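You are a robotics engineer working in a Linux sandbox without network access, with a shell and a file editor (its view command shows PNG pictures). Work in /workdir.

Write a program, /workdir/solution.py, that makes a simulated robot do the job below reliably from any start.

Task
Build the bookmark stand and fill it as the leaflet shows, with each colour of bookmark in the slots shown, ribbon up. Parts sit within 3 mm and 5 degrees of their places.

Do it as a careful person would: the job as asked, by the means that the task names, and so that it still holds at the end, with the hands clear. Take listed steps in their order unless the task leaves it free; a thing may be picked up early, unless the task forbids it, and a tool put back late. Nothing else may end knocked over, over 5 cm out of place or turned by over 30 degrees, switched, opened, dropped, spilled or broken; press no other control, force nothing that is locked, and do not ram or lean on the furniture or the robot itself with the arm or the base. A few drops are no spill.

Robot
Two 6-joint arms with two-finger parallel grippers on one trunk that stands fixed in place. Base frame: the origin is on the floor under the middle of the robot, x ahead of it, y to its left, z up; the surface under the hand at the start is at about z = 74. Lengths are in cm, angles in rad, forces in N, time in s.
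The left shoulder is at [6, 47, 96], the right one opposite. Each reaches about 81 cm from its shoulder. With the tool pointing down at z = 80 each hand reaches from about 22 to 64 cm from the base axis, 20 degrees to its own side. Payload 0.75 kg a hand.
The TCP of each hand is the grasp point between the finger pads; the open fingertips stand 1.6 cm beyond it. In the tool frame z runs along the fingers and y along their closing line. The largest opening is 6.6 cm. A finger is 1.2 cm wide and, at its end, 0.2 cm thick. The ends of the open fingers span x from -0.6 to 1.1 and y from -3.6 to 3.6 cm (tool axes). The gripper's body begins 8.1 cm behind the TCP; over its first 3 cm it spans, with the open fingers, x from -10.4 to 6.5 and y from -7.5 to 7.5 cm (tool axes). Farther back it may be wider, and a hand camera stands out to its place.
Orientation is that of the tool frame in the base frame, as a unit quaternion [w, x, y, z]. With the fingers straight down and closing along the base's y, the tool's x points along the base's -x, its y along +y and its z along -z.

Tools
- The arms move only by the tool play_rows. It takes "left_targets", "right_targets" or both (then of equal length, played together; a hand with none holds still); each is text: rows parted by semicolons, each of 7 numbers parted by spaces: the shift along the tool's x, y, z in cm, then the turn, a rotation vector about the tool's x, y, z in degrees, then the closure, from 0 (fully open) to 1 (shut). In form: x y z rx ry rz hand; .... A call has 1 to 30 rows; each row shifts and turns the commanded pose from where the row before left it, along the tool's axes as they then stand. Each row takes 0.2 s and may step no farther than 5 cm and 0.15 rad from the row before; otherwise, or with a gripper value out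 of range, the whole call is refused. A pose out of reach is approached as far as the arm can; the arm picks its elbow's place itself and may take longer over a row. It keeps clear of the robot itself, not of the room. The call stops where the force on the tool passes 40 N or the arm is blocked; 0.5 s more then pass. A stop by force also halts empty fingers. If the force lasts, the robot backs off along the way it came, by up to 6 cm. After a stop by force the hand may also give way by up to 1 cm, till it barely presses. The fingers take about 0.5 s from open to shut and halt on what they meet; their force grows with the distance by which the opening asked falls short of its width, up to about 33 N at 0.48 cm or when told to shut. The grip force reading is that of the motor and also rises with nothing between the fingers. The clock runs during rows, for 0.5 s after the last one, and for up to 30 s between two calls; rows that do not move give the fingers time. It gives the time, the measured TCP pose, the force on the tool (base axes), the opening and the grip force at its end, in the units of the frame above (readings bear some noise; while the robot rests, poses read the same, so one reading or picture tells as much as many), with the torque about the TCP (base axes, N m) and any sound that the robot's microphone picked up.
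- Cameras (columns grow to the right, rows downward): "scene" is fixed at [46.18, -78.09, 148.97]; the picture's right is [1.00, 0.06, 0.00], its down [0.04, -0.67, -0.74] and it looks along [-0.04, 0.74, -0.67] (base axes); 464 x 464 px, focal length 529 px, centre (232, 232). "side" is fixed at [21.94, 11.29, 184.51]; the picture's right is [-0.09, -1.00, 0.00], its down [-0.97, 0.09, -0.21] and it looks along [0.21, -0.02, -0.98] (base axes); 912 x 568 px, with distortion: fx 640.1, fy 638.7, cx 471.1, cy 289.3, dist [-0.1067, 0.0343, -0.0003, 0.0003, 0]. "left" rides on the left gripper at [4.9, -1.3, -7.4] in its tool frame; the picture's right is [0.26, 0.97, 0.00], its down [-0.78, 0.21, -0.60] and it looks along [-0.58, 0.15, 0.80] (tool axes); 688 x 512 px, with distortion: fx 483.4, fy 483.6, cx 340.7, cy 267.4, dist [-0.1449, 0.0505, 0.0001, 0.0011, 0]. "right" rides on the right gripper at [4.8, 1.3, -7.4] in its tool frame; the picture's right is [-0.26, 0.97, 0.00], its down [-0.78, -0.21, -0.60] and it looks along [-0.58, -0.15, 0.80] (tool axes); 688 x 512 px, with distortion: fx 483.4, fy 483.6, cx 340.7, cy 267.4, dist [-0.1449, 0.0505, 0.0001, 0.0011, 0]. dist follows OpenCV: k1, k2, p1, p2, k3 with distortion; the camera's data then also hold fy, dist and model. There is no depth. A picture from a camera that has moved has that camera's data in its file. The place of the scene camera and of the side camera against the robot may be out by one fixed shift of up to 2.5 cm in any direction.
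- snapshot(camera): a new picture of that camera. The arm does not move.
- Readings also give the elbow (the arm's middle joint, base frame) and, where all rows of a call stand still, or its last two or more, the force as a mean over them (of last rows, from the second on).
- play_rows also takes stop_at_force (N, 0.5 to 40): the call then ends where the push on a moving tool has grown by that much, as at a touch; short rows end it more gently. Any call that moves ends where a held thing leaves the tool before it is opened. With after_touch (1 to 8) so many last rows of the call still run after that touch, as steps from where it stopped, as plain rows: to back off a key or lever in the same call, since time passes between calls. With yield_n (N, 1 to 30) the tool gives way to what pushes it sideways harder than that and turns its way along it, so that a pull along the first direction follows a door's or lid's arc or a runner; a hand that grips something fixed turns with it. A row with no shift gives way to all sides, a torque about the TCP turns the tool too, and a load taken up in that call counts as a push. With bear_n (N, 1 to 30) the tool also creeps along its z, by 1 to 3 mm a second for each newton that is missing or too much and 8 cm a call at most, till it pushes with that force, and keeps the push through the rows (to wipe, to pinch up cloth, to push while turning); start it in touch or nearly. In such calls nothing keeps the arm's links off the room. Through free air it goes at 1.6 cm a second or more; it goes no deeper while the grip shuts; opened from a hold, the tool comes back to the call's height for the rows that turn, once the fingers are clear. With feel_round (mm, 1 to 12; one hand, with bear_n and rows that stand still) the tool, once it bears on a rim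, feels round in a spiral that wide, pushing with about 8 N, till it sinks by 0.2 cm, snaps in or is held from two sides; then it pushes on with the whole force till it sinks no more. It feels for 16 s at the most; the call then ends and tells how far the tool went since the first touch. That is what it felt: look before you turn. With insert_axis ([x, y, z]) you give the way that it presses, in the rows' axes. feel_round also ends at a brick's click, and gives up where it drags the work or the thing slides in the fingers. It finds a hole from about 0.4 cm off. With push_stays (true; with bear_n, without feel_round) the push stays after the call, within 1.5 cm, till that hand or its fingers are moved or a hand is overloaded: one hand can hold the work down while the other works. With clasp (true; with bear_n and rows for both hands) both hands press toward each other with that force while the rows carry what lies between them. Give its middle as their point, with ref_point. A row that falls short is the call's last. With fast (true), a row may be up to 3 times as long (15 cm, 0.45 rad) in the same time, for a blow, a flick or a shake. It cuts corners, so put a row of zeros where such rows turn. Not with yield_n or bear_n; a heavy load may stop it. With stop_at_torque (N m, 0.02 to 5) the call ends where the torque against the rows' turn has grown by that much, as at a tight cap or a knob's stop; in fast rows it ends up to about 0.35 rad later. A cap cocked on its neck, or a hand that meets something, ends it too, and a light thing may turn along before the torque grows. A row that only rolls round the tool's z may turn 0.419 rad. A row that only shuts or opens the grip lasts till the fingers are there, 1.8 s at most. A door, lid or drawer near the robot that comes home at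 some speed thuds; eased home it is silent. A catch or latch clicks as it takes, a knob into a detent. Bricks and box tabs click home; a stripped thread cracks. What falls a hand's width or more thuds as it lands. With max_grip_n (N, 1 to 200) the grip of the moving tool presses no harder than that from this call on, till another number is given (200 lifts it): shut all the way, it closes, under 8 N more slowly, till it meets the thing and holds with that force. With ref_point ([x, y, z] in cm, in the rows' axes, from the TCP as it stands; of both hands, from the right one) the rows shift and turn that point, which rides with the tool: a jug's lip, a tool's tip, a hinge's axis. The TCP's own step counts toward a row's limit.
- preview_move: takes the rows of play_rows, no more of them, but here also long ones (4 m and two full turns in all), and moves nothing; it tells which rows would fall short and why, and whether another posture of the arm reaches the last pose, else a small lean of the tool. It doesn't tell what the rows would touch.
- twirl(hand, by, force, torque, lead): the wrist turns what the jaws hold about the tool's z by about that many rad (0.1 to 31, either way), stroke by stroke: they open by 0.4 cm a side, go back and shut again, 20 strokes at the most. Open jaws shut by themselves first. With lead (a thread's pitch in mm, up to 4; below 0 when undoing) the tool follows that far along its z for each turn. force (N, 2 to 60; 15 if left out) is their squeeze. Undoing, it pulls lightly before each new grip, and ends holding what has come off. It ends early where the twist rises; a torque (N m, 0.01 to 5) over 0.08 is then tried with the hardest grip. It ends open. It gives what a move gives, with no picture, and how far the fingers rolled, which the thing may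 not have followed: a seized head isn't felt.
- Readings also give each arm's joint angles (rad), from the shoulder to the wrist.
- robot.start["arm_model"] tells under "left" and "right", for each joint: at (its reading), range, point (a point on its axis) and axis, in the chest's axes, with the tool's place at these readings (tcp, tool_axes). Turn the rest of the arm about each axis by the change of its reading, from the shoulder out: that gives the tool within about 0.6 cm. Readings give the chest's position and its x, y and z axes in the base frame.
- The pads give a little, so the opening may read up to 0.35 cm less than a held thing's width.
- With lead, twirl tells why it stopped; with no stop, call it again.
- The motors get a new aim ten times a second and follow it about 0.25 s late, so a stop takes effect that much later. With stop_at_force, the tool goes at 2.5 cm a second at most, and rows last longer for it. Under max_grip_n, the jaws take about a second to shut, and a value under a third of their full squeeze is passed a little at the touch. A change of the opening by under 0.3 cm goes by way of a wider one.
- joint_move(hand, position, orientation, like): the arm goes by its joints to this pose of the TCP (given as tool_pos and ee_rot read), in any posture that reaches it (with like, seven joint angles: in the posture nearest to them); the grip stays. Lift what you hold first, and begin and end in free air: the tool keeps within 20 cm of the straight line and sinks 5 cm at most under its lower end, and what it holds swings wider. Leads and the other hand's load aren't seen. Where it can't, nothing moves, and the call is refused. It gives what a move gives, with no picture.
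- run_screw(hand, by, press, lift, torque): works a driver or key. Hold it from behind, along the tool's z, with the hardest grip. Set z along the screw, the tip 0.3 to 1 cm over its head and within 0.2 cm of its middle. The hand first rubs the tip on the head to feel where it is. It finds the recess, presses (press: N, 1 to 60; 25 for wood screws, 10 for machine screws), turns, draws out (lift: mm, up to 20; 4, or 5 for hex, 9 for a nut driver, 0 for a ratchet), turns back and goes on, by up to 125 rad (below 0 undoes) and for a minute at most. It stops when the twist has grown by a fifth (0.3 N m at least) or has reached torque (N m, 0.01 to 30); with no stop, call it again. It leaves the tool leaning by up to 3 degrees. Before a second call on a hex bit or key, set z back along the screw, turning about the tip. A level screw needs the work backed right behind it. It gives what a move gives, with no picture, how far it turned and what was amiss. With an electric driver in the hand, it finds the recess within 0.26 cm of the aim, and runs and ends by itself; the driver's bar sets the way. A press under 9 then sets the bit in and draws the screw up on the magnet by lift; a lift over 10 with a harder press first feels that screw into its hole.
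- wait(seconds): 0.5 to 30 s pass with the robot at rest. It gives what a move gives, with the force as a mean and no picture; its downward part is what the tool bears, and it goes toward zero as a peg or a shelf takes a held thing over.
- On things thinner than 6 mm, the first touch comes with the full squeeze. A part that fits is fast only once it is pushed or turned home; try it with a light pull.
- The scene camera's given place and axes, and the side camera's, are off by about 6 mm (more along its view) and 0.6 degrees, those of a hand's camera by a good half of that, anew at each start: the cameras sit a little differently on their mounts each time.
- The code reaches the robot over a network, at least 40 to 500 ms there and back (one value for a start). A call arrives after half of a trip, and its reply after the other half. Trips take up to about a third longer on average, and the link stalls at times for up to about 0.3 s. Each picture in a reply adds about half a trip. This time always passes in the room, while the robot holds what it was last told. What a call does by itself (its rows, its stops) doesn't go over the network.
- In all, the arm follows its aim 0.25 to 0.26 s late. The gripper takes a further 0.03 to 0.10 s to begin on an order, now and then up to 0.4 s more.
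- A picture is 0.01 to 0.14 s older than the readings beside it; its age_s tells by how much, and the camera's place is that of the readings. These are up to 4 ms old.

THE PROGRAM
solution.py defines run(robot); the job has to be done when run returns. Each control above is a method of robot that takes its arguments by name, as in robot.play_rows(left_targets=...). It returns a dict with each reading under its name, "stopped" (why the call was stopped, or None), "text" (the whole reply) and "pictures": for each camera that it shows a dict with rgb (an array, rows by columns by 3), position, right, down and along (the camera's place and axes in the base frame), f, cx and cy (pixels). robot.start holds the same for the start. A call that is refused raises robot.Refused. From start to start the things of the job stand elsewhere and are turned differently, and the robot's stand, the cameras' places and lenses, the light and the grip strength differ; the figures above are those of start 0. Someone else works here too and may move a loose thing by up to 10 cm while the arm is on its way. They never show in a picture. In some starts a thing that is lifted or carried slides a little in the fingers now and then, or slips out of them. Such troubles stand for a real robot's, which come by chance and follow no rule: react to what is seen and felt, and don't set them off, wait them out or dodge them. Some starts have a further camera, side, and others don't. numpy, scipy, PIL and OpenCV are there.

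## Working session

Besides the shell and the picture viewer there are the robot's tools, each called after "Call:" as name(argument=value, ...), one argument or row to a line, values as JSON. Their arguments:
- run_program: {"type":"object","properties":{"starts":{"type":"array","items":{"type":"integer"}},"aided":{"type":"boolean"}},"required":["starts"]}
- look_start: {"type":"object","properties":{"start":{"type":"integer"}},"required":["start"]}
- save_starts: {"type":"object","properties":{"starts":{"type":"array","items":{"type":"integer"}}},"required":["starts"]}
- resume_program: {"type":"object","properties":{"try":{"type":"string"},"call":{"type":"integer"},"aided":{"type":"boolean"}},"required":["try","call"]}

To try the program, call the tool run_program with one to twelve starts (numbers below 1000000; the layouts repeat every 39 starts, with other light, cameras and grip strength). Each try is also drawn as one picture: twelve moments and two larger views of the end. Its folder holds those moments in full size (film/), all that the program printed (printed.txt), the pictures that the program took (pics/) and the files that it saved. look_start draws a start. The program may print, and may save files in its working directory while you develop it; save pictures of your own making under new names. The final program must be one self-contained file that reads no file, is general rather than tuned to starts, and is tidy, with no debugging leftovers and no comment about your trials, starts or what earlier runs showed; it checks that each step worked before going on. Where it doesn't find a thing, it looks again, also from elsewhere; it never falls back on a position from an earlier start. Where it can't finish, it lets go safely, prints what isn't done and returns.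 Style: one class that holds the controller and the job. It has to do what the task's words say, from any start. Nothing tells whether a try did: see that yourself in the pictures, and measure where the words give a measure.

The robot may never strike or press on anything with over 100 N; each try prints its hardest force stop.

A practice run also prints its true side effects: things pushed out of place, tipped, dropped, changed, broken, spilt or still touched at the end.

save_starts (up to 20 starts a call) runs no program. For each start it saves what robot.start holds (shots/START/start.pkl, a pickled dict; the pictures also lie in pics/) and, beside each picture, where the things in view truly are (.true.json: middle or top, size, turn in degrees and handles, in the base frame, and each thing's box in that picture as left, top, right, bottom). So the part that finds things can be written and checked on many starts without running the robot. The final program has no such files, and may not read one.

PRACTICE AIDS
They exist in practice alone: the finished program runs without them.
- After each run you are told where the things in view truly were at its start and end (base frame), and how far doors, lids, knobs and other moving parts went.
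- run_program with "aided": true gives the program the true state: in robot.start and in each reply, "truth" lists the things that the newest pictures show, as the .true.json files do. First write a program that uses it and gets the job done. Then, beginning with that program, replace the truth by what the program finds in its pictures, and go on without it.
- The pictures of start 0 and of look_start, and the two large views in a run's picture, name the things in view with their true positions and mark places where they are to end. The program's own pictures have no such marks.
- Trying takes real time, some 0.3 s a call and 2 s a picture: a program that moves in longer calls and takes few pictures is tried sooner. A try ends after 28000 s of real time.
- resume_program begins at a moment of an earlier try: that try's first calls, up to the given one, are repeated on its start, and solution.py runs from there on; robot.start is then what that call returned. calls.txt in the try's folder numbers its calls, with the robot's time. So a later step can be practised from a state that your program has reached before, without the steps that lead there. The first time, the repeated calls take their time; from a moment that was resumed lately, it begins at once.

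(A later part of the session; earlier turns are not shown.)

View /workdir/my/ends047.jpg

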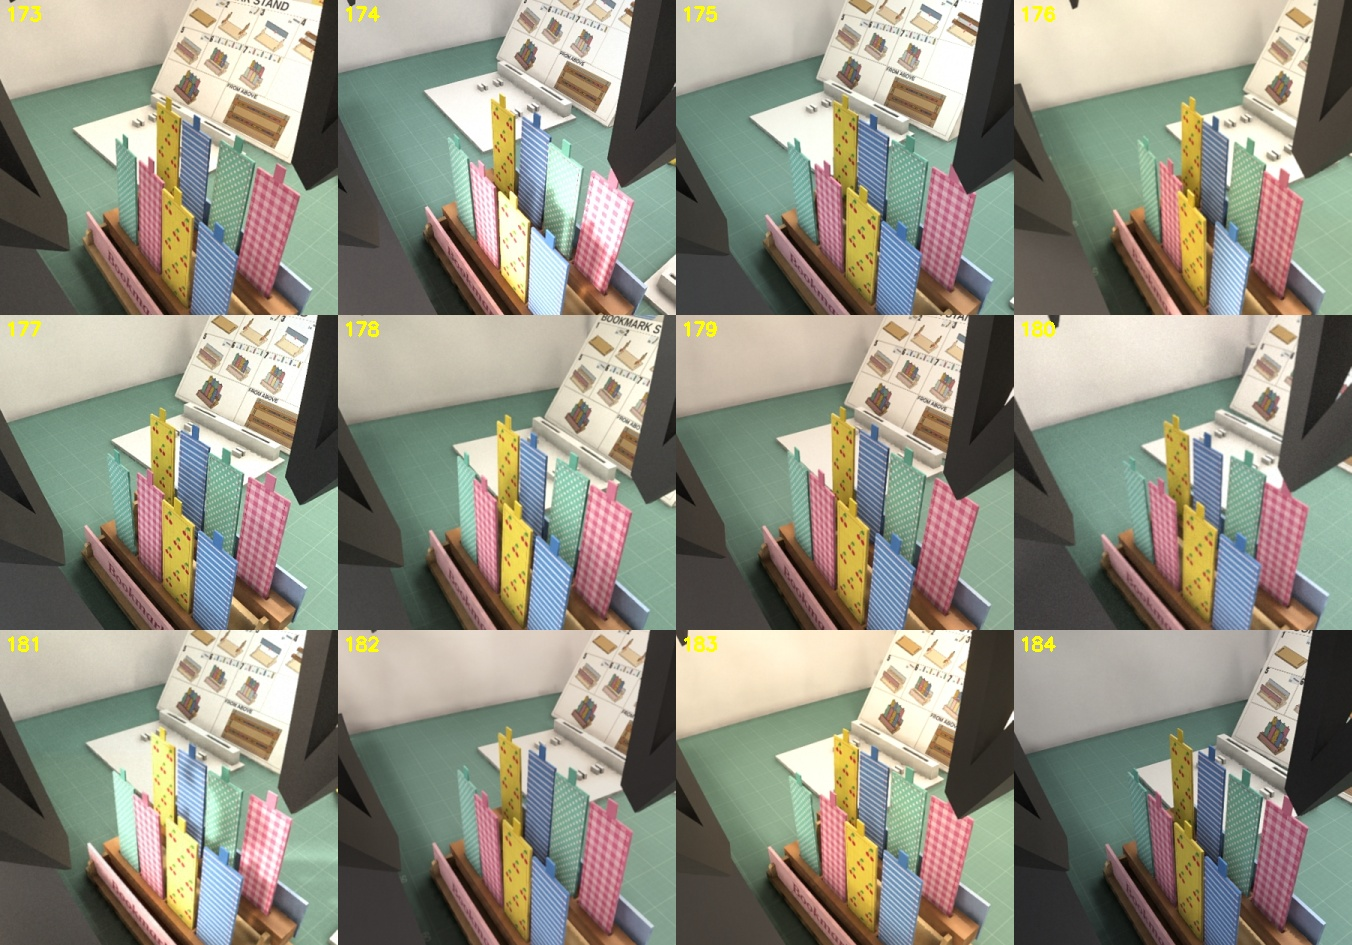

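```bash
cd /workdir; cmp solution.py dev/keep_final_047.py && echo same; wc -l solution.py dev/{geo,parts,arm,vis,core,plan,find,job}.py; cat dev/meas.py; ls dev | head -100; ls runs | tail -15
```

```text
same
  1920 solution.py
   142 dev/geo.py
   122 dev/parts.py
   137 dev/arm.py
   291 dev/vis.py
   365 dev/core.py
   134 dev/plan.py
   176 dev/find.py
   585 dev/job.py
  3872 total
import numpy as np,sys
from scipy.optimize import linear_sum_assignment
# order as printed: base side side rail rail sign board g p y b y b g p
N=np.array([(0,0),(0,-11.2),(0,11.2),(-2.2,0),(3.4,0),(-5.4,0),(5.4,0),(3.4,-2.55),(-2.2,2.55),(-2.2,-2.55),(3.4,2.55),(3.4,7.65),(-2.2,-7.65),(-2.2,7.65),(3.4,-7.65)])@(1,1j)
A=[]
for l in open(sys.argv[1]):
    k,*v=l.split();P=np.array(v,float).reshape(-1,2)@(1,1j);P[3:5]=sorted(P[3:5],key=lambda p:p.real)
    c=P[:7].mean();r=((P[:7]-c)*np.conj(N[:7]-N[:7].mean())).sum();r/=abs(r);E=(P-c)/r+N[:7].mean()-N;A.append(E[7:])
    print(k,'parts max %.2f'%abs(E[:7]).max(),'bookmarks',' '.join('%.2f'%x for x in abs(E[7:])),'<<' if abs(E).max()>.3 else '')
A=np.array(A);print(np.percentile(abs(A),[50,90,100]).round(2),'mean',A.mean().round(3),'sd',A.real.std().round(3),A.imag.std().round(3))
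__pycache__
a1.py
a10.py
a11.py
a12.py
a2.py
a3.py
a4.py
a5.py
a6.py
a7.py
a8.py
a9.py
arm.py
b1.py
b2.py
b3.py
b4.py
b5.py
b6.py
bak031
bak036
bak040
bak042
base0.py
bl.py
bl2.py
build.py
c1.py
c2.py
c3.py
c4.py
c5.py
c6.py
c7.py
c8.py
casts.pkl
core.py
core_ctx4.bak
d1.py
d10.py
d11.py
d12.py
d13.py
d14.py
d15.py
d16.py
d17.py
d18.py
d19.py
d2.py
d20.py
d21.py
d22.py
d23.py
d24.py
d25.py
d26.py
d27.py
d28.py
d29.py
d3.py
d30.py
d31.py
d32.py
d33.py
d34.py
d35.py
d36.py
d37.py
d4.py
d5.py
d6.py
d7.py
d8.py
d9.py
disc.py
dry.py
dsum.py
e.py
e1.py
e2.py
e3.py
e4.py
e5.py
e6.py
ed.py
end047.txt
exp1.py
exp10.py
exp11.py
exp12.py
exp2.py
exp3.py
exp4.py
exp5.py
exp6.py
exp7.py
exp8.py
exp9.py
046_start1019
046_start163
046_start171
047_start173
047_start174
047_start175
047_start176
047_start177
047_start178
047_start179
047_start180
047_start181
047_start182
047_start183
047_start184
```

```bash
cd /workdir/dev; cat job.py
```

```text
#---

    def survey(self):
        """Looks the table over from one place after another until all that is needed is found; tells whether it is."""
        def needed():
            return [name for name in self.missing() if name == "base" or not any(map(self.held, HANDS))]

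        spots = [("left", 48, 34, 0), ("right", 50, -26, 0), ("left", 42, 4, -30), ("left", 32, 34, -20),
                 ("right", 42, -4, 40), ("right", 50, -40, 20), ("left", 30, 12, -60), ("left", 42, 50, 10),
                 ("right", 32, -20, 50), ("left", 54, 16, -20), ("right", 56, -14, 30), ("left", 26, 48, 30)]
        last_seen = [self.where(name)[:3, 3] for name in needed()]
        nearby = [(HANDS[int(y < 0)], x, y, heading) for heading in (None, 30, -30) for x, y, z in last_seen if z > 0]
        for hand, x, y, heading in 2 * (nearby + spots):
            if needed() and not self.held(hand):
                self.look_at(hand, (x, y, TABLE + 2), 42, heading, 62)
        if needed():
            print(f"Cannot find: {', '.join(needed())}.")
        return not needed()

    # ------------------------------------------------------------ handling parts

    def strain_of(self, hand, poses, opening, *ignore):
        """A cost for gripping a part at these tool poses; infinite where the arm cannot or may not go."""
        margin = self.reach(hand, poses).min()
        if margin < 0:
            return np.inf
        balls = hand_balls(hand, opening)
        fingers = self.clearance(hand, poses, balls[:8], ignore, other=False).min()
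        body = self.clearance(hand, poses, balls[8:], ignore, other=False).min()
        if fingers < -0.6 or body < 0.2:
            return np.inf
        return 150 * max(0.2 - margin, 0) ** 2 + 3 * max(0.2 - fingers, 0) + max(1.5 - body, 0)

    def upright(self, name):
        """The pose in which to take a thing. A bookmark that is drawn out leaning wedges in its slot."""
        pose = self.where(name)
        return flat(*pose[:3, 3], yaw_of(pose)) if name in BOOKMARKS else pose

    def choose_lean(self, hand, grasp):
        """Lets the hand lean a little sideways as it takes hold, where that helps its reach; gives the cost."""
        least = np.inf
        for lean in sorted(range(-grasp.lean, grasp.lean + 1, 4), key=abs):
            levering = abs(lean) * grasp.width / 5
            if levering < least:
                tool = frame(grasp.point, turn("x", lean)) @ frame(-grasp.point) @ grasp.tool
                start = self.upright(grasp.name) @ tool
                poses = np.array([start, raised(start, 4)])
                cost = levering + self.strain_of(hand, poses, grasp.opening, grasp.name)
                if cost < least:
                    least, grasp.taking = cost, tool
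        return least

    def choose_grasp(self, hand, grasps, places, lift):
        """The easiest of some ways to take a part and set it down at one of some places."""
        best = Record(cost=np.inf)
        depths = {grasp.name: self.where(grasp.name)[0, 3] * (grasp.name in BOOKMARKS) for grasp in grasps}
        for grasp in sorted(grasps, key=lambda grasp: grasp.cost):
            body, balls = self.nodes[grasp.name].shape, hand_balls(hand, grasp.opening)[8:]
            if grasp.cost > best.cost:
                break
            if (box_distance(apply(grasp.tool, balls[:, :3]), body.low, body.high) < balls[:, 3] + 0.3).any():
                continue
            cost = grasp.cost + self.choose_lean(hand, grasp) + 0.5 * (depths[grasp.name] - min(depths.values()))
            cost += 5 * self.misses.count((grasp.name, *grasp.point[:2]))
            if cost > best.cost:
                continue
            for index, place in enumerate(places):
                end = np.array([place @ grasp.tool, raised(place @ grasp.tool, lift)])
                whole = cost + self.strain_of(hand, end, grasp.release, grasp.name, "back board")
                if whole < best.cost:
                    best = Record(**{**vars(grasp), "cost": whole, "place": index})
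        if best.cost == np.inf:
            raise Trouble(f"the {hand} arm has no way to take {' or '.join(depths)} to its place")
        self.note("grasp", best.name, best.cost, best.point, int(np.degrees(np.arcsin(-best.tool[2, 0])).round()), yaw_of(places[best.place] @ best.tool @ frame(rotation=DOWN)), 57.3 * norm(untwist(inv(best.tool) @ best.taking)[3:]))
        return best

    def height_over(self, grasp):
        """How far a thing stands out above the point where it is pinched."""
        rotation = self.where(grasp.name)[:3, :3]
        return ((self.nodes[grasp.name].shape.points - grasp.point) @ rotation[2]).max()

    def reach_for(self, hand, grasp):
        """Closes the fingers on a thing, guided by the hand's camera."""
        name, tips, top = grasp.name, FINGERTIP[None], self.height_over(grasp)

        def goal(height, aim=1.0):
            return raised(self.upright(name) @ frame(aim * grasp.offset) @ grasp.taking, height)

        def look_again():
            self.look(hand, name)
            if not self.known(name) or separation(expected, goal(0)) > 3:
                raise Trouble(f"the {name} has moved")

        expected = goal(0)
        self.travel(hand, goal(max(top + 1.5, TABLE + 11 - apply(expected, FINGERTIP)[2])))
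        look_again()
        if self.clearance(hand, goal(top + 1.5)[None], ignore=[name])[0] < 1:
            self.grip(hand, grasp.opening)
        for _ in range(3):
            if self.miss(hand, goal(top + 1.5), tips) > 0.6:
                self.move(hand, goal(top + 1.5), speed=2.0)
                look_again()
        self.grip(hand, grasp.opening)
        for aim in (1.15, 1.55, 0.75):
            if grasp.offset.any():
                self.move(hand, goal(top + 0.4, aim))
                self.settle(hand, goal(top + 0.4, aim), tips)
            self.move(hand, goal(0, aim), speed=1.2, learn=not grasp.offset.any())
            self.note("at grasp", inv(goal(0)) @ self.where(hand))
            if not grasp.offset.any() or (self.where(hand) - goal(0))[2, 3] < top - 0.3:
                break
            self.move(hand, raised(self.where(hand), 1.5), learn=False)
            self.loosen(name, NUDGE)
            look_again()
        self.settle(hand, goal(0, aim), tips, 0.2 if top > 1 else 0.1)
        width = self.grip(hand, 0, max_grip_n=FULL_GRIP)
        self.note("width", width, inv(goal(0)) @ self.where(hand))
        if not max(0.12, grasp.width - 0.35) < width < grasp.width + 0.25:
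            self.grip(hand, grasp.opening)
            self.move(hand, goal(top + 2))
            self.loosen(name, SETTLING)
            self.misses.append((name, *grasp.point[:2]))
            raise Trouble(f"the fingers missed the {name}")
        grasp.places = [(self.nodes[name].parent, self.nodes[name].pose)]
        turned = inv(grasp.tool)[:3, :3]
        point = apply(self.relative(name, hand), grasp.point) * (1, 0, 1)
        self.add(name, hand, frame(point - turned @ grasp.point, turned), self.play_in_grip(grasp))
        self.arms[hand].grasp = grasp

    def play_in_grip(self, grasp):
        about_tips = adjoint(frame(grasp.point))
        return about_tips @ spread(0.15, 0.03, 0.15, 0.3 if grasp.name in BOOKMARKS else 1.5, 1.2, 0.6) @ about_tips.T

    def pick_up(self, hand, grasp):
        """Lifts a thing off what it stands in. A bookmark is held lightly till it is out, so that it cannot wedge."""
        support = self.nodes[grasp.name].parent
        self.reach_for(hand, grasp)
        start = self.where(hand)
        self.move(hand, raised(start, 3.5), speed=1.0, max_grip_n=LIGHT_GRIP if grasp.name in BOOKMARKS else FULL_GRIP)
        self.grip(hand, 0, max_grip_n=FULL_GRIP)
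        if support:
            self.loosen(support, NUDGE)
            if support == "holder" and self.came_along(hand, support, start):
                self.move(hand, start, speed=0.5, learn=False)
                self.let_go(hand, support)
                self.loosen(support, 16 * NUDGE)
                self.add(grasp.name, *grasp.places[0], SETTLING)
                raise Trouble(f"the {support} came up with the {grasp.name}")

    def came_along(self, hand, support, start):
        """Whether the hand's camera sees a support better where it would hang than where it stood."""
        view, slack = self.snap(hand), spread(0.15, 0.15, 0.3, 2, 2, 0.5)
        hanging = self.relative(hand, view.camera) @ inv(start) @ self.where(support)
        fits = [self.try_fit(view, support, slack, together=True, start=pose) for pose in (None, hanging)]
        stayed, lifted = (fit.edges * fit.colour if fit else 0 for fit in fits)
        self.note("support", support, stayed, lifted)
        return lifted > max(1.2 * stayed, 0.25)

    def let_go(self, hand, parent, way=(0, 0, 1)):
        """Opens just enough, backs off and opens fully."""
        grasp = self.arms[hand].grasp
        self.attach(grasp.name, parent, SETTLING)
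        self.nodes[grasp.name].tumbled = False
        self.grip(hand, grasp.release)
        self.move(hand, frame(np.multiply(way, max(self.height_over(grasp) + 1.2, 4))) @ self.where(hand), speed=1.5)
        self.grip(hand, WIDEST)

    def views_of(self, eye, step, stay=True, avoid=()):
        """Yields pictures of a step's place: from where the eye is, if it is to stay, then from elsewhere."""
        marks = [*(leading_points(step.part) + (0, 0, step.gates[0] + 0.5)),
                 (0, 0, 12 if step.part in BOOKMARKS else 2)]
        for aside in [None] * stay + list(step.asides):
            if aside is None:
                view = self.look(eye)
            else:
                stand = self.where("base")
                heading = yaw_of(stand) + 90 + (aside if eye == "right" else -aside)
                view = self.look_at(eye, apply(stand @ step.pose, marks), 28, heading, 34 + aside / 10, avoid)
            if view and self.known("base"):
                yield view

    def watch(self, hand, step, stay=True):
        """Measures the held part against the stand with the other hand's camera."""
        grasp = self.arms[hand].grasp
        end = self.where("base") @ step.slant @ step.pose @ self.relative(hand, grasp.name)
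        for view in self.views_of(OTHER[hand], step, stay, [end]):
            if self.sees(view, grasp.name, 4 * self.play_in_grip(grasp)):
                return
            self.doubt_arms(JOINT_DOUBT / 6)
        raise Trouble(f"the {grasp.name} and its place cannot be seen")

    def doubt_arms(self, doubt):
        for hand in HANDS:
            self.loosen(hand + " joints", doubt)

    def after_contact(self, hand, step):
        """Measures anew, since the stand may have slid and the part may have shifted in the fingers."""
        self.loosen("base", NUDGE)
        self.loosen(step.part, self.play_in_grip(self.arms[hand].grasp))
        self.watch(hand, step)

    def staging(self, hand, pose):
        """A tool pose near another, with room all round and a straight way on."""
        shifts = np.array(list(product((0, -1.5, 1.5), (0, -1.5, 1.5), (1.6, 2.6, 3.8))))
        poses = frames(shifts @ self.where("base")[:3, :3].T, np.eye(3)) @ pose
        free = np.minimum(self.clearance(hand, poses, other=False), 1.4) - 0.1 * norm(shifts, axis=1)
        free += [min(self.clearance(hand, between(first, pose, (0.3, 0.6)), other=False).min(), 0.5) for first in poses]
        return poses[np.argmax(free - 9 * (self.reach(hand, poses) < 0))]

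    def insert(self, hand, step):
        """Lines the held part up over its place, watched by the other hand, and lowers it in."""
        name, arm, depth = step.part, self.arms[hand], step.gates[0]

        def goal(height, lead=(0, 0, 0)):
            return frame(lead) @ self.where("base") @ raised(step.slant @ step.pose, height) @ self.relative(hand, name)

        def tips():
            return apply(self.relative(name, hand), leading_points(name))

        def height():
            return self.misfit(step)[:, 2].max()

        def passes(gate):
            """The arm drifts about as much as the fit allows, so it may take several light tries, each aimed off."""
            lead = np.zeros(3)
            for attempt in range(4):
                if attempt or height() > gate + 0.7:
                    self.move(hand, goal(gate + 0.4, lead), speed=0.4, learn=False)
                if attempt and (name in BOOKMARKS or attempt % 2 == 0):
                    self.after_contact(hand, step)
                    self.look(hand)
                self.settle(hand, goal(gate + 0.35, lead), tips(), 0.17)
                self.note("settled", self.misfit(step).ravel(), lead)
                self.move(hand, goal(gate - 0.45, lead), speed=0.3, learn=False)
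                self.note("entry", gate, self.misfit(step).ravel(), self.reading[hand + "_contact_force"])
                if height() > gate - 0.3 and np.abs(self.misfit(step)[:, :2]).max() < 0.2:
                    self.play(hand, [raised(arm.command, -0.3)] * 2)
                self.after_contact(hand, step)
                self.note("seen", self.misfit(step).ravel())
                if height() < gate - 0.2:
                    return True
                if norm(self.misfit(step) - (0, 0, gate), axis=1).max() > 1.2:
                    break
                if height() > gate + 0.25:  # it was stopped, so it is lower than it seems
                    self.nodes[name].pose = self.nodes[name].pose @ frame((0, 0, gate - height()))
                lead -= (apply(self.where(hand), tips()) - apply(goal(0), tips())).mean(0) * (0.5, 0.5, 0)
            return False

        def seats():
            self.move(hand, goal(-0.15), speed=0.4, learn=False)
            self.note("down", self.misfit(step).ravel(), self.reading[hand + "_contact_force"])
            self.after_contact(hand, step)
            self.note("seen", self.misfit(step).ravel())
            return np.abs(self.misfit(step)).max() < min(step.gates[-1] - 0.4, 0.6)

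        self.travel(hand, self.staging(hand, goal(depth + 0.6)))
        for _ in range(4):
            self.loosen(name, 4 * self.play_in_grip(arm.grasp))
            self.watch(hand, step, stay=False)
            self.look(hand)
            self.note("in hand", arm.grasp.tool @ self.relative(name, hand))
            self.move(hand, goal(depth + 0.6), speed=1.0)
            self.watch(hand, step)
            self.look(hand)
            self.note("hover", self.misfit(step).ravel(), np.sqrt(np.diag(self.doubt_of(name, "base"))) * (1, 1, 1, 57, 57, 57))
            if all(passes(gate) for gate in step.gates) and seats():
                return
            way_out = depth + 0.8 - self.misfit(step)[:, 2].min()
            self.move(hand, raised(self.where(hand), way_out), speed=0.6, learn=False)
            self.loosen("base", NUDGE)
            self.doubt_arms(JOINT_DOUBT / 16)
            step.asides = np.roll(step.asides, -1)
        raise Trouble(f"the {name} does not go in")

    def confirm(self, eye, step):
< truncated lines 276-301 >
...8

    def take_part(self, hand, step):
        """Picks up the part for a step, unless it has fallen into its place."""
        places = [step.pose] if step.kind in ("side", "sign") else [step.pose, step.pose @ HALF_TURN]
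        if step.part:
            step.pose = min(places, key=lambda place: separation(place, self.relative(step.part, "base")))
            if self.sits(step):
                return
        used, cramped = [other.part for other in self.steps], step.label == "back rail"
        names = [step.part] if step.part else [name for name in self.things() if name not in used and (
            name.startswith(step.kind) or self.nodes[name].shape.colour == step.kind)]
        grasps = [grasp for name in names for grasp in grasps_of(name) if grasp.point[2] >= 1 or not cramped]
        grasp = self.choose_grasp(hand, grasps, self.where("base") @ step.slant @ places, step.gates[0] + 2.2)
        if cramped:
            grasp.release = grasp.width + 0.35
        self.pick_up(hand, grasp)
        step.part, step.pose = grasp.name, places[grasp.place]
        grasp.places.append(("base", step.pose))

    def fit_part(self, step):
        """One step of the leaflet: takes a part unless it is in hand, puts it in and checks it."""
        hand = "right" if step.kind in PALETTE else "left"
        if not self.held(hand):
            self.right_rails()
            self.take_part(hand, step)
        if self.held(hand):
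            self.insert(hand, step)
            self.let_go(hand, "base")
            node, drop = self.nodes[step.part], untwist(inv(step.slant @ step.pose) @ step.pose)
            node.pose = node.pose @ twist(drop)
            self.loosen(step.part, np.outer(drop, drop) / 3)
        self.confirm(OTHER[hand], step)

    def tilt_of(self, step):
        """The turn about its lower edge by which a step's part is off its place."""
        return twist(untwist(inv(step.pose) @ self.relative(step.part, "base")) * (0, 0, 0, 1, 0, 0))

    def lean_of(self, step):
        """By how many degrees a step's part leans toward the back of the stand."""
        return np.degrees(np.arcsin(self.relative(step.part, "base")[1, 2]))

    def offset_of(self, step):
        """How far the middle of a step's part is from its place."""
        body = self.nodes[step.part].shape
        middle = (body.low.min(0) + body.high.max(0)) / 2
        return norm(apply(self.relative(step.part, "base"), middle) - apply(step.pose, middle))

    def straighten(self, step):
        """Sets a leaning bookmark upright.

        At full lean its foot is against the far wall of the slot. Nudged just past upright, it rests on that wall.
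        """
        name, way = step.part, np.sign(self.lean_of(step))
        hand, yaw = ("left", 180) if step.pose[0, 3] < 0 else ("right", 0)
        rail = min(RAILS, key=lambda rail: abs(self.relative(rail, "base")[1, 3] - step.pose[1, 3]))

        def over_slot():
            line = self.relative(rail, "base")
            x, _, z = step.pose[:3, 3]
            return self.where("base") @ frame((x, line[1, 3] + (x - line[0, 3]) * line[1, 0] / line[0, 0], z + 13.3))

        def goal(aside, height=0.0):
            return over_slot() @ frame((0, way * aside, height), facing(yaw, -15)) @ frame(-FINGERTIP)

        top, tips = abs(np.radians(self.lean_of(step))) * 13.5, FINGERTIP[None]
        self.grip(hand, 1.5)
        self.travel(hand, goal(top, 6))
        self.move(hand, goal(top, 2.5))
        self.settle(hand, goal(top, 2.5), tips, 0.2)
        self.move(hand, goal(top), *([goal(1.6)] if top < 0.85 else []), goal(0.2), speed=0.7)
        self.look(hand)
        if not self.known("base"):
            raise Trouble("the stand has moved")
        self.move(hand, goal(-0.3), speed=0.2, learn=False)
        self.settle(hand, goal(-0.3), tips, 0.12)
        self.grip(hand, 0.45, max_grip_n=LIGHT_GRIP)
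        self.note("nudge", name, self.lean_of(step), way * apply(inv(over_slot()) @ self.where(hand), FINGERTIP)[1], self.reading[hand + "_opening"], apply(inv(over_slot()) @ self.where(hand), FINGERTIP)[2], self.steps.index(step) - 6)
        self.grip(hand, 2.2, max_grip_n=FULL_GRIP)
        self.move(hand, goal(0, 6), speed=2.0)
        self.nodes[name].pose = self.nodes[name].pose @ inv(self.tilt_of(step))
        self.loosen(name, SWAY)

    def inspect(self):
        """Looks at the stand from both ends, and from more angles if a part seems amiss; notes what is in place."""
        points = apply(self.where("base"), [(0, -2.2, 19), (0, 3.4, 22), (0, -6, 6)])
        heading = yaw_of(self.where("base")) + 90
        verdicts = {step.part: [] for step in self.steps if step.kind != "side"}  # the sides are all but hidden
        for aside in (55, 35, 70):
            for hand, way in zip(HANDS, (-1, 1)):
                self.grip(hand, WIDEST)
                view = self.look_at(hand, points, 34, heading + way * aside, 40)
                for name in verdicts.keys() & (view.fits if view else ()):
                    if view.fits[name].amount > 30:
                        verdicts[name].append(self.sees(view, name, SETTLING))
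            if not self.known("base"):
                raise Trouble("the stand has moved")
            for step in self.steps:
                step.done = any(verdicts.get(step.part) or [True]) and self.sits(step)
            if all(step.done for step in self.steps):
                return

    def tidy_bookmarks(self):
        """Straightens the bookmarks that have tipped too far from their places, the back row first."""
        self.inspect()
        for limit in np.linspace(0.22, 0.28, 14):
            self.note("offsets", np.array([self.offset_of(step) for step in self.steps]))
            self.note("leans", np.array([self.lean_of(step) for step in self.steps[6:]]))
            leaning = [step for step in self.steps[::-1] if step.done and step.part in BOOKMARKS
                       and self.offset_of(step) > limit and abs(self.lean_of(step)) > 0.6]
            if not leaning:
                break
            for step in leaning:
                self.straighten(step)
            self.inspect()

    # ------------------------------------------------------------ bringing the base within reach

    def slide_path(self, start, goal, ignore):
        """Poses along which the base can slide to a goal, and how clear of other things it stays."""
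        outline = self.nodes["base"].shape.probes * (1, 1, 0) + (0, 0, 0.4)
        first = np.array([*start[:2, 3], yaw_of(start)])
        last = np.array([*goal[:2, 3], first[2] + wrap(yaw_of(goal) - first[2])])
        parts = np.linspace(0, 1, 21)[:, None]
        best = (-np.inf, None)
        for attempt in range(80):
            bow = (first + last) / 2 + self.rng.normal(size=3) * (10, 10, 40) * min(attempt / 20, 1)
            spots = (1 - parts) ** 2 * first + 2 * parts * (1 - parts) * bow + parts ** 2 * last
            poses = frames(spots * (1, 1, 0) + (0, 0, TABLE), turn("z", spots[:, 2:]))
            points = outline @ poses[:, :3, :3].transpose(0, 2, 1) + poses[:, None, :3, 3]
            free = self.distances(points, [*self.family("base"), *ignore], table=False).clip(max=points[..., 0] - 19)
            spare = (free.min(1) - np.minimum(1.5, free[0].min() - 0.3 + 2 * parts[:, 0])).min()
            best = max(best, (spare, poses), key=lambda item: item[0])
            if spare >= 0:
                break
        return best

    def park(self, name, zone, roll=0):
        """Lays a rail aside, out of a zone given by points. Rolled far enough, it tips onto its next face."""
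        body = self.nodes[name].shape
        probes = body.probes * (1, 1, 0) + (0, 0, 0.4)
        spots = [flat(x, y, TABLE, yaw) for x, y, yaw in product(range(22, 42, 2), range(24, 58, 4), range(0, 180, 30))]
        spots += [self.where("rack") @ frame((0, y, 0.8)) for y in (-4, -6.5, -9)]
        scores = []
        for spot in spots:
            points, ignore = apply(spot, probes), [name] if spot[2, 3] < TABLE + 0.4 else [name, "rack"]
            free = min(self.distances(points, ignore, table=False).min(), cdist(points, zone).min() - 2)
            scores.append(min(free, 2.4 + free / 8) - 0.1 * max(norm(spot[:2, 3] - (42, 34)), 9))
        places = [spots[index] @ half @ tipped(body, roll)
                  for index in np.argsort(scores)[::-1][:20 if roll else 3] for half in (np.eye(4), HALF_TURN)]
        grasps = [grasp for grasp in grasps_of(name) if grasp.point[2] == 1 or not roll]
        grasp = self.choose_grasp("left", grasps, places, 4)
        self.pick_up("left", grasp)
        end = places[grasp.place] @ self.relative("left", name)
        self.travel("left", raised(end, 4))
        self.move("left", end, speed=0.8, learn=False)
        self.let_go("left", None, places[grasp.place][:3, 2])

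    def right_rails(self):
        """Rolls a rail that has fallen over until its slots are on top."""
        for name in 4 * RAILS:
            roll = self.nodes[name].shape.roll
            if roll:
                self.note("roll", name, roll, self.where(name))
                self.park(name, apply(self.where("base"), self.nodes["base"].shape.probes), -52 * np.sign(roll))
                self.lose(name)
                if not self.survey():
                    raise Trouble(f"the {name} has rolled away")
        if any(self.nodes[name].shape.roll for name in RAILS):
            raise Trouble("a rail does not come upright")

    def bring_base(self):
        """Slides the base, pinched by the wall outside a slot, to where both arms can work on it."""
        self.right_rails()
        start, best = self.where("base"), Record(cost=np.inf)
        for goal in (WORKPLACE, WORKPLACE @ HALF_TURN):
            spare, path = self.slide_path(start, goal, RAILS)
            for hand, grasp in product(HANDS, grasps_of("base")):
                cost = grasp.cost - 4 * min(spare, 0) + abs(wrap(yaw_of(goal) - yaw_of(start))) / 60
                if cost < best.cost:
                    poses = np.array([raised(start, 3), *path, raised(goal, 4)]) @ grasp.tool
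                    cost += self.strain_of(hand, poses, grasp.opening, "base", *RAILS)
                if cost < best.cost:
                    best = Record(**{**vars(grasp), "cost": cost, "hand": hand, "path": path, "spare": spare})
        if best.cost == np.inf:
            raise Trouble("the base is out of reach")
        self.note("slide", best.hand, best.cost, best.spare)
        zone = np.vstack([apply(pose, self.nodes["base"].shape.probes) for pose in best.path])
        for name in RAILS:
            if cdist(apply(self.where(name), self.nodes[name].shape.probes), zone).min() < 2.5:
                self.park(name, zone)
                self.look("left")
        hand = best.hand
        self.reach_for(hand, best)
        path = best.path @ self.relative(hand, "base")
        path[:, 2, 3] = self.where(hand)[2, 3]
        try:
            self.make_way(OTHER[hand], path[::4])
            self.glide(hand, np.array([self.where(hand), *path[2:]]), 1.3)
            self.move(hand, self.where(hand), learn=False)
        finally:
            self.let_go(hand, None)
            pose = self.where("base")
            self.add("base", None, flat(*pose[:2, 3], TABLE, wrap(yaw_of(pose) + 90, 180) - 90), 16 * NUDGE + FLATNESS)
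        self.look_at(hand, pose[:3, 3], 32)
        if not self.base_in_place():
            raise Trouble("the base has not arrived")

    def base_in_place(self):
        offset = inv(WORKPLACE) @ self.where("base")
        return self.known("base") and norm(offset[:2, 3]) < 3 and abs(yaw_of(offset)) < 7

    def make_way(self, hand, poses):
        """Sends a hand home if it stands near any of these poses of the other."""
        other = OTHER[hand]
        if self.arm_gap(hand, *arm_balls(self.links[other], poses, self.load_balls(other))).min() < 4:
            self.travel(hand, HOME[hand])

    # ------------------------------------------------------------ the job

    def put_down(self, hand):
        """Sets what a hand holds on a free spot of the table."""
        name = self.held(hand)
        points = apply(self.where(name), self.nodes[name].shape.points[::5])
        shifts = self.rng.uniform((-20, -30, 0), (20, 30, 0), (300, 3)) + (0, 0, TABLE + 0.1 - points[:, 2].min())
        poses, points = frames(shifts, np.eye(3)) @ self.where(hand), points + shifts[:, None]
        free = self.distances(points, table=False).min(1)
        barred = (self.reach(hand, poses) < 0.05) | (self.clearance(hand, raised(poses, 4), other=False) < 2)
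        goal = poses[np.argmax(free - 99 * barred)]
        self.travel(hand, raised(goal, 4))
        self.move(hand, goal, speed=0.8, learn=False)
        self.let_go(hand, None)
        self.lose(name)

    def back_off(self, keep):
        """Lifts both hands clear and empties them, except of the parts to keep."""
        for hand in HANDS:
            if self.clearance(hand, self.where(hand)[None], other=False)[0] < 1:
                self.move(hand, raised(self.where(hand), 4), speed=1.0, learn=False)
            if not self.held(hand):
                self.grip(hand, WIDEST)
            elif self.held(hand) not in keep:
                self.put_down(hand)

    def retire(self):
        self.back_off(keep=())
        for hand in HANDS:
            self.travel(hand, HOME[hand])

    def persist(self, action, *arguments):
        """Tries a piece of the job up to six times, first looking for what is missing; tells whether it worked.

        A part stays in the hand between tries. Only a rail can be laid down and taken anew, and at times it is.
        """
        self.note("STEP", arguments[0].label if arguments else action.__name__)
        for attempt in range(6):
            try:
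                if attempt:
                    self.back_off(keep=[step.part for step in self.steps if step.kind != "rail" or attempt % 2])
                if action != self.retire and not self.survey():
                    return False
                action(*arguments)
                return True
            except (Trouble, self.robot.Refused, np.linalg.LinAlgError) as trouble:
                print(f"Trouble: {trouble}.")
                self.note("TROUBLE", str(trouble))
        return False

    def work(self):
        for hand in HANDS:
            self.calibrate_camera(hand, self.snap(hand))
        if self.persist(self.sort_bookmarks) and self.persist(self.bring_base):
            self.build()
        self.persist(self.retire)
        undone = [step.label for step in self.steps if not step.done]
        print(f"Not in place: {', '.join(undone)}." if undone else "The stand is built and filled.")
        self.note("DONE", undone)

    def build(self):
        if all(step.done or self.persist(self.fit_part, step) for step in self.steps):
            self.persist(self.tidy_bookmarks)


def run(robot):
    BookmarkStand(robot).work()
```

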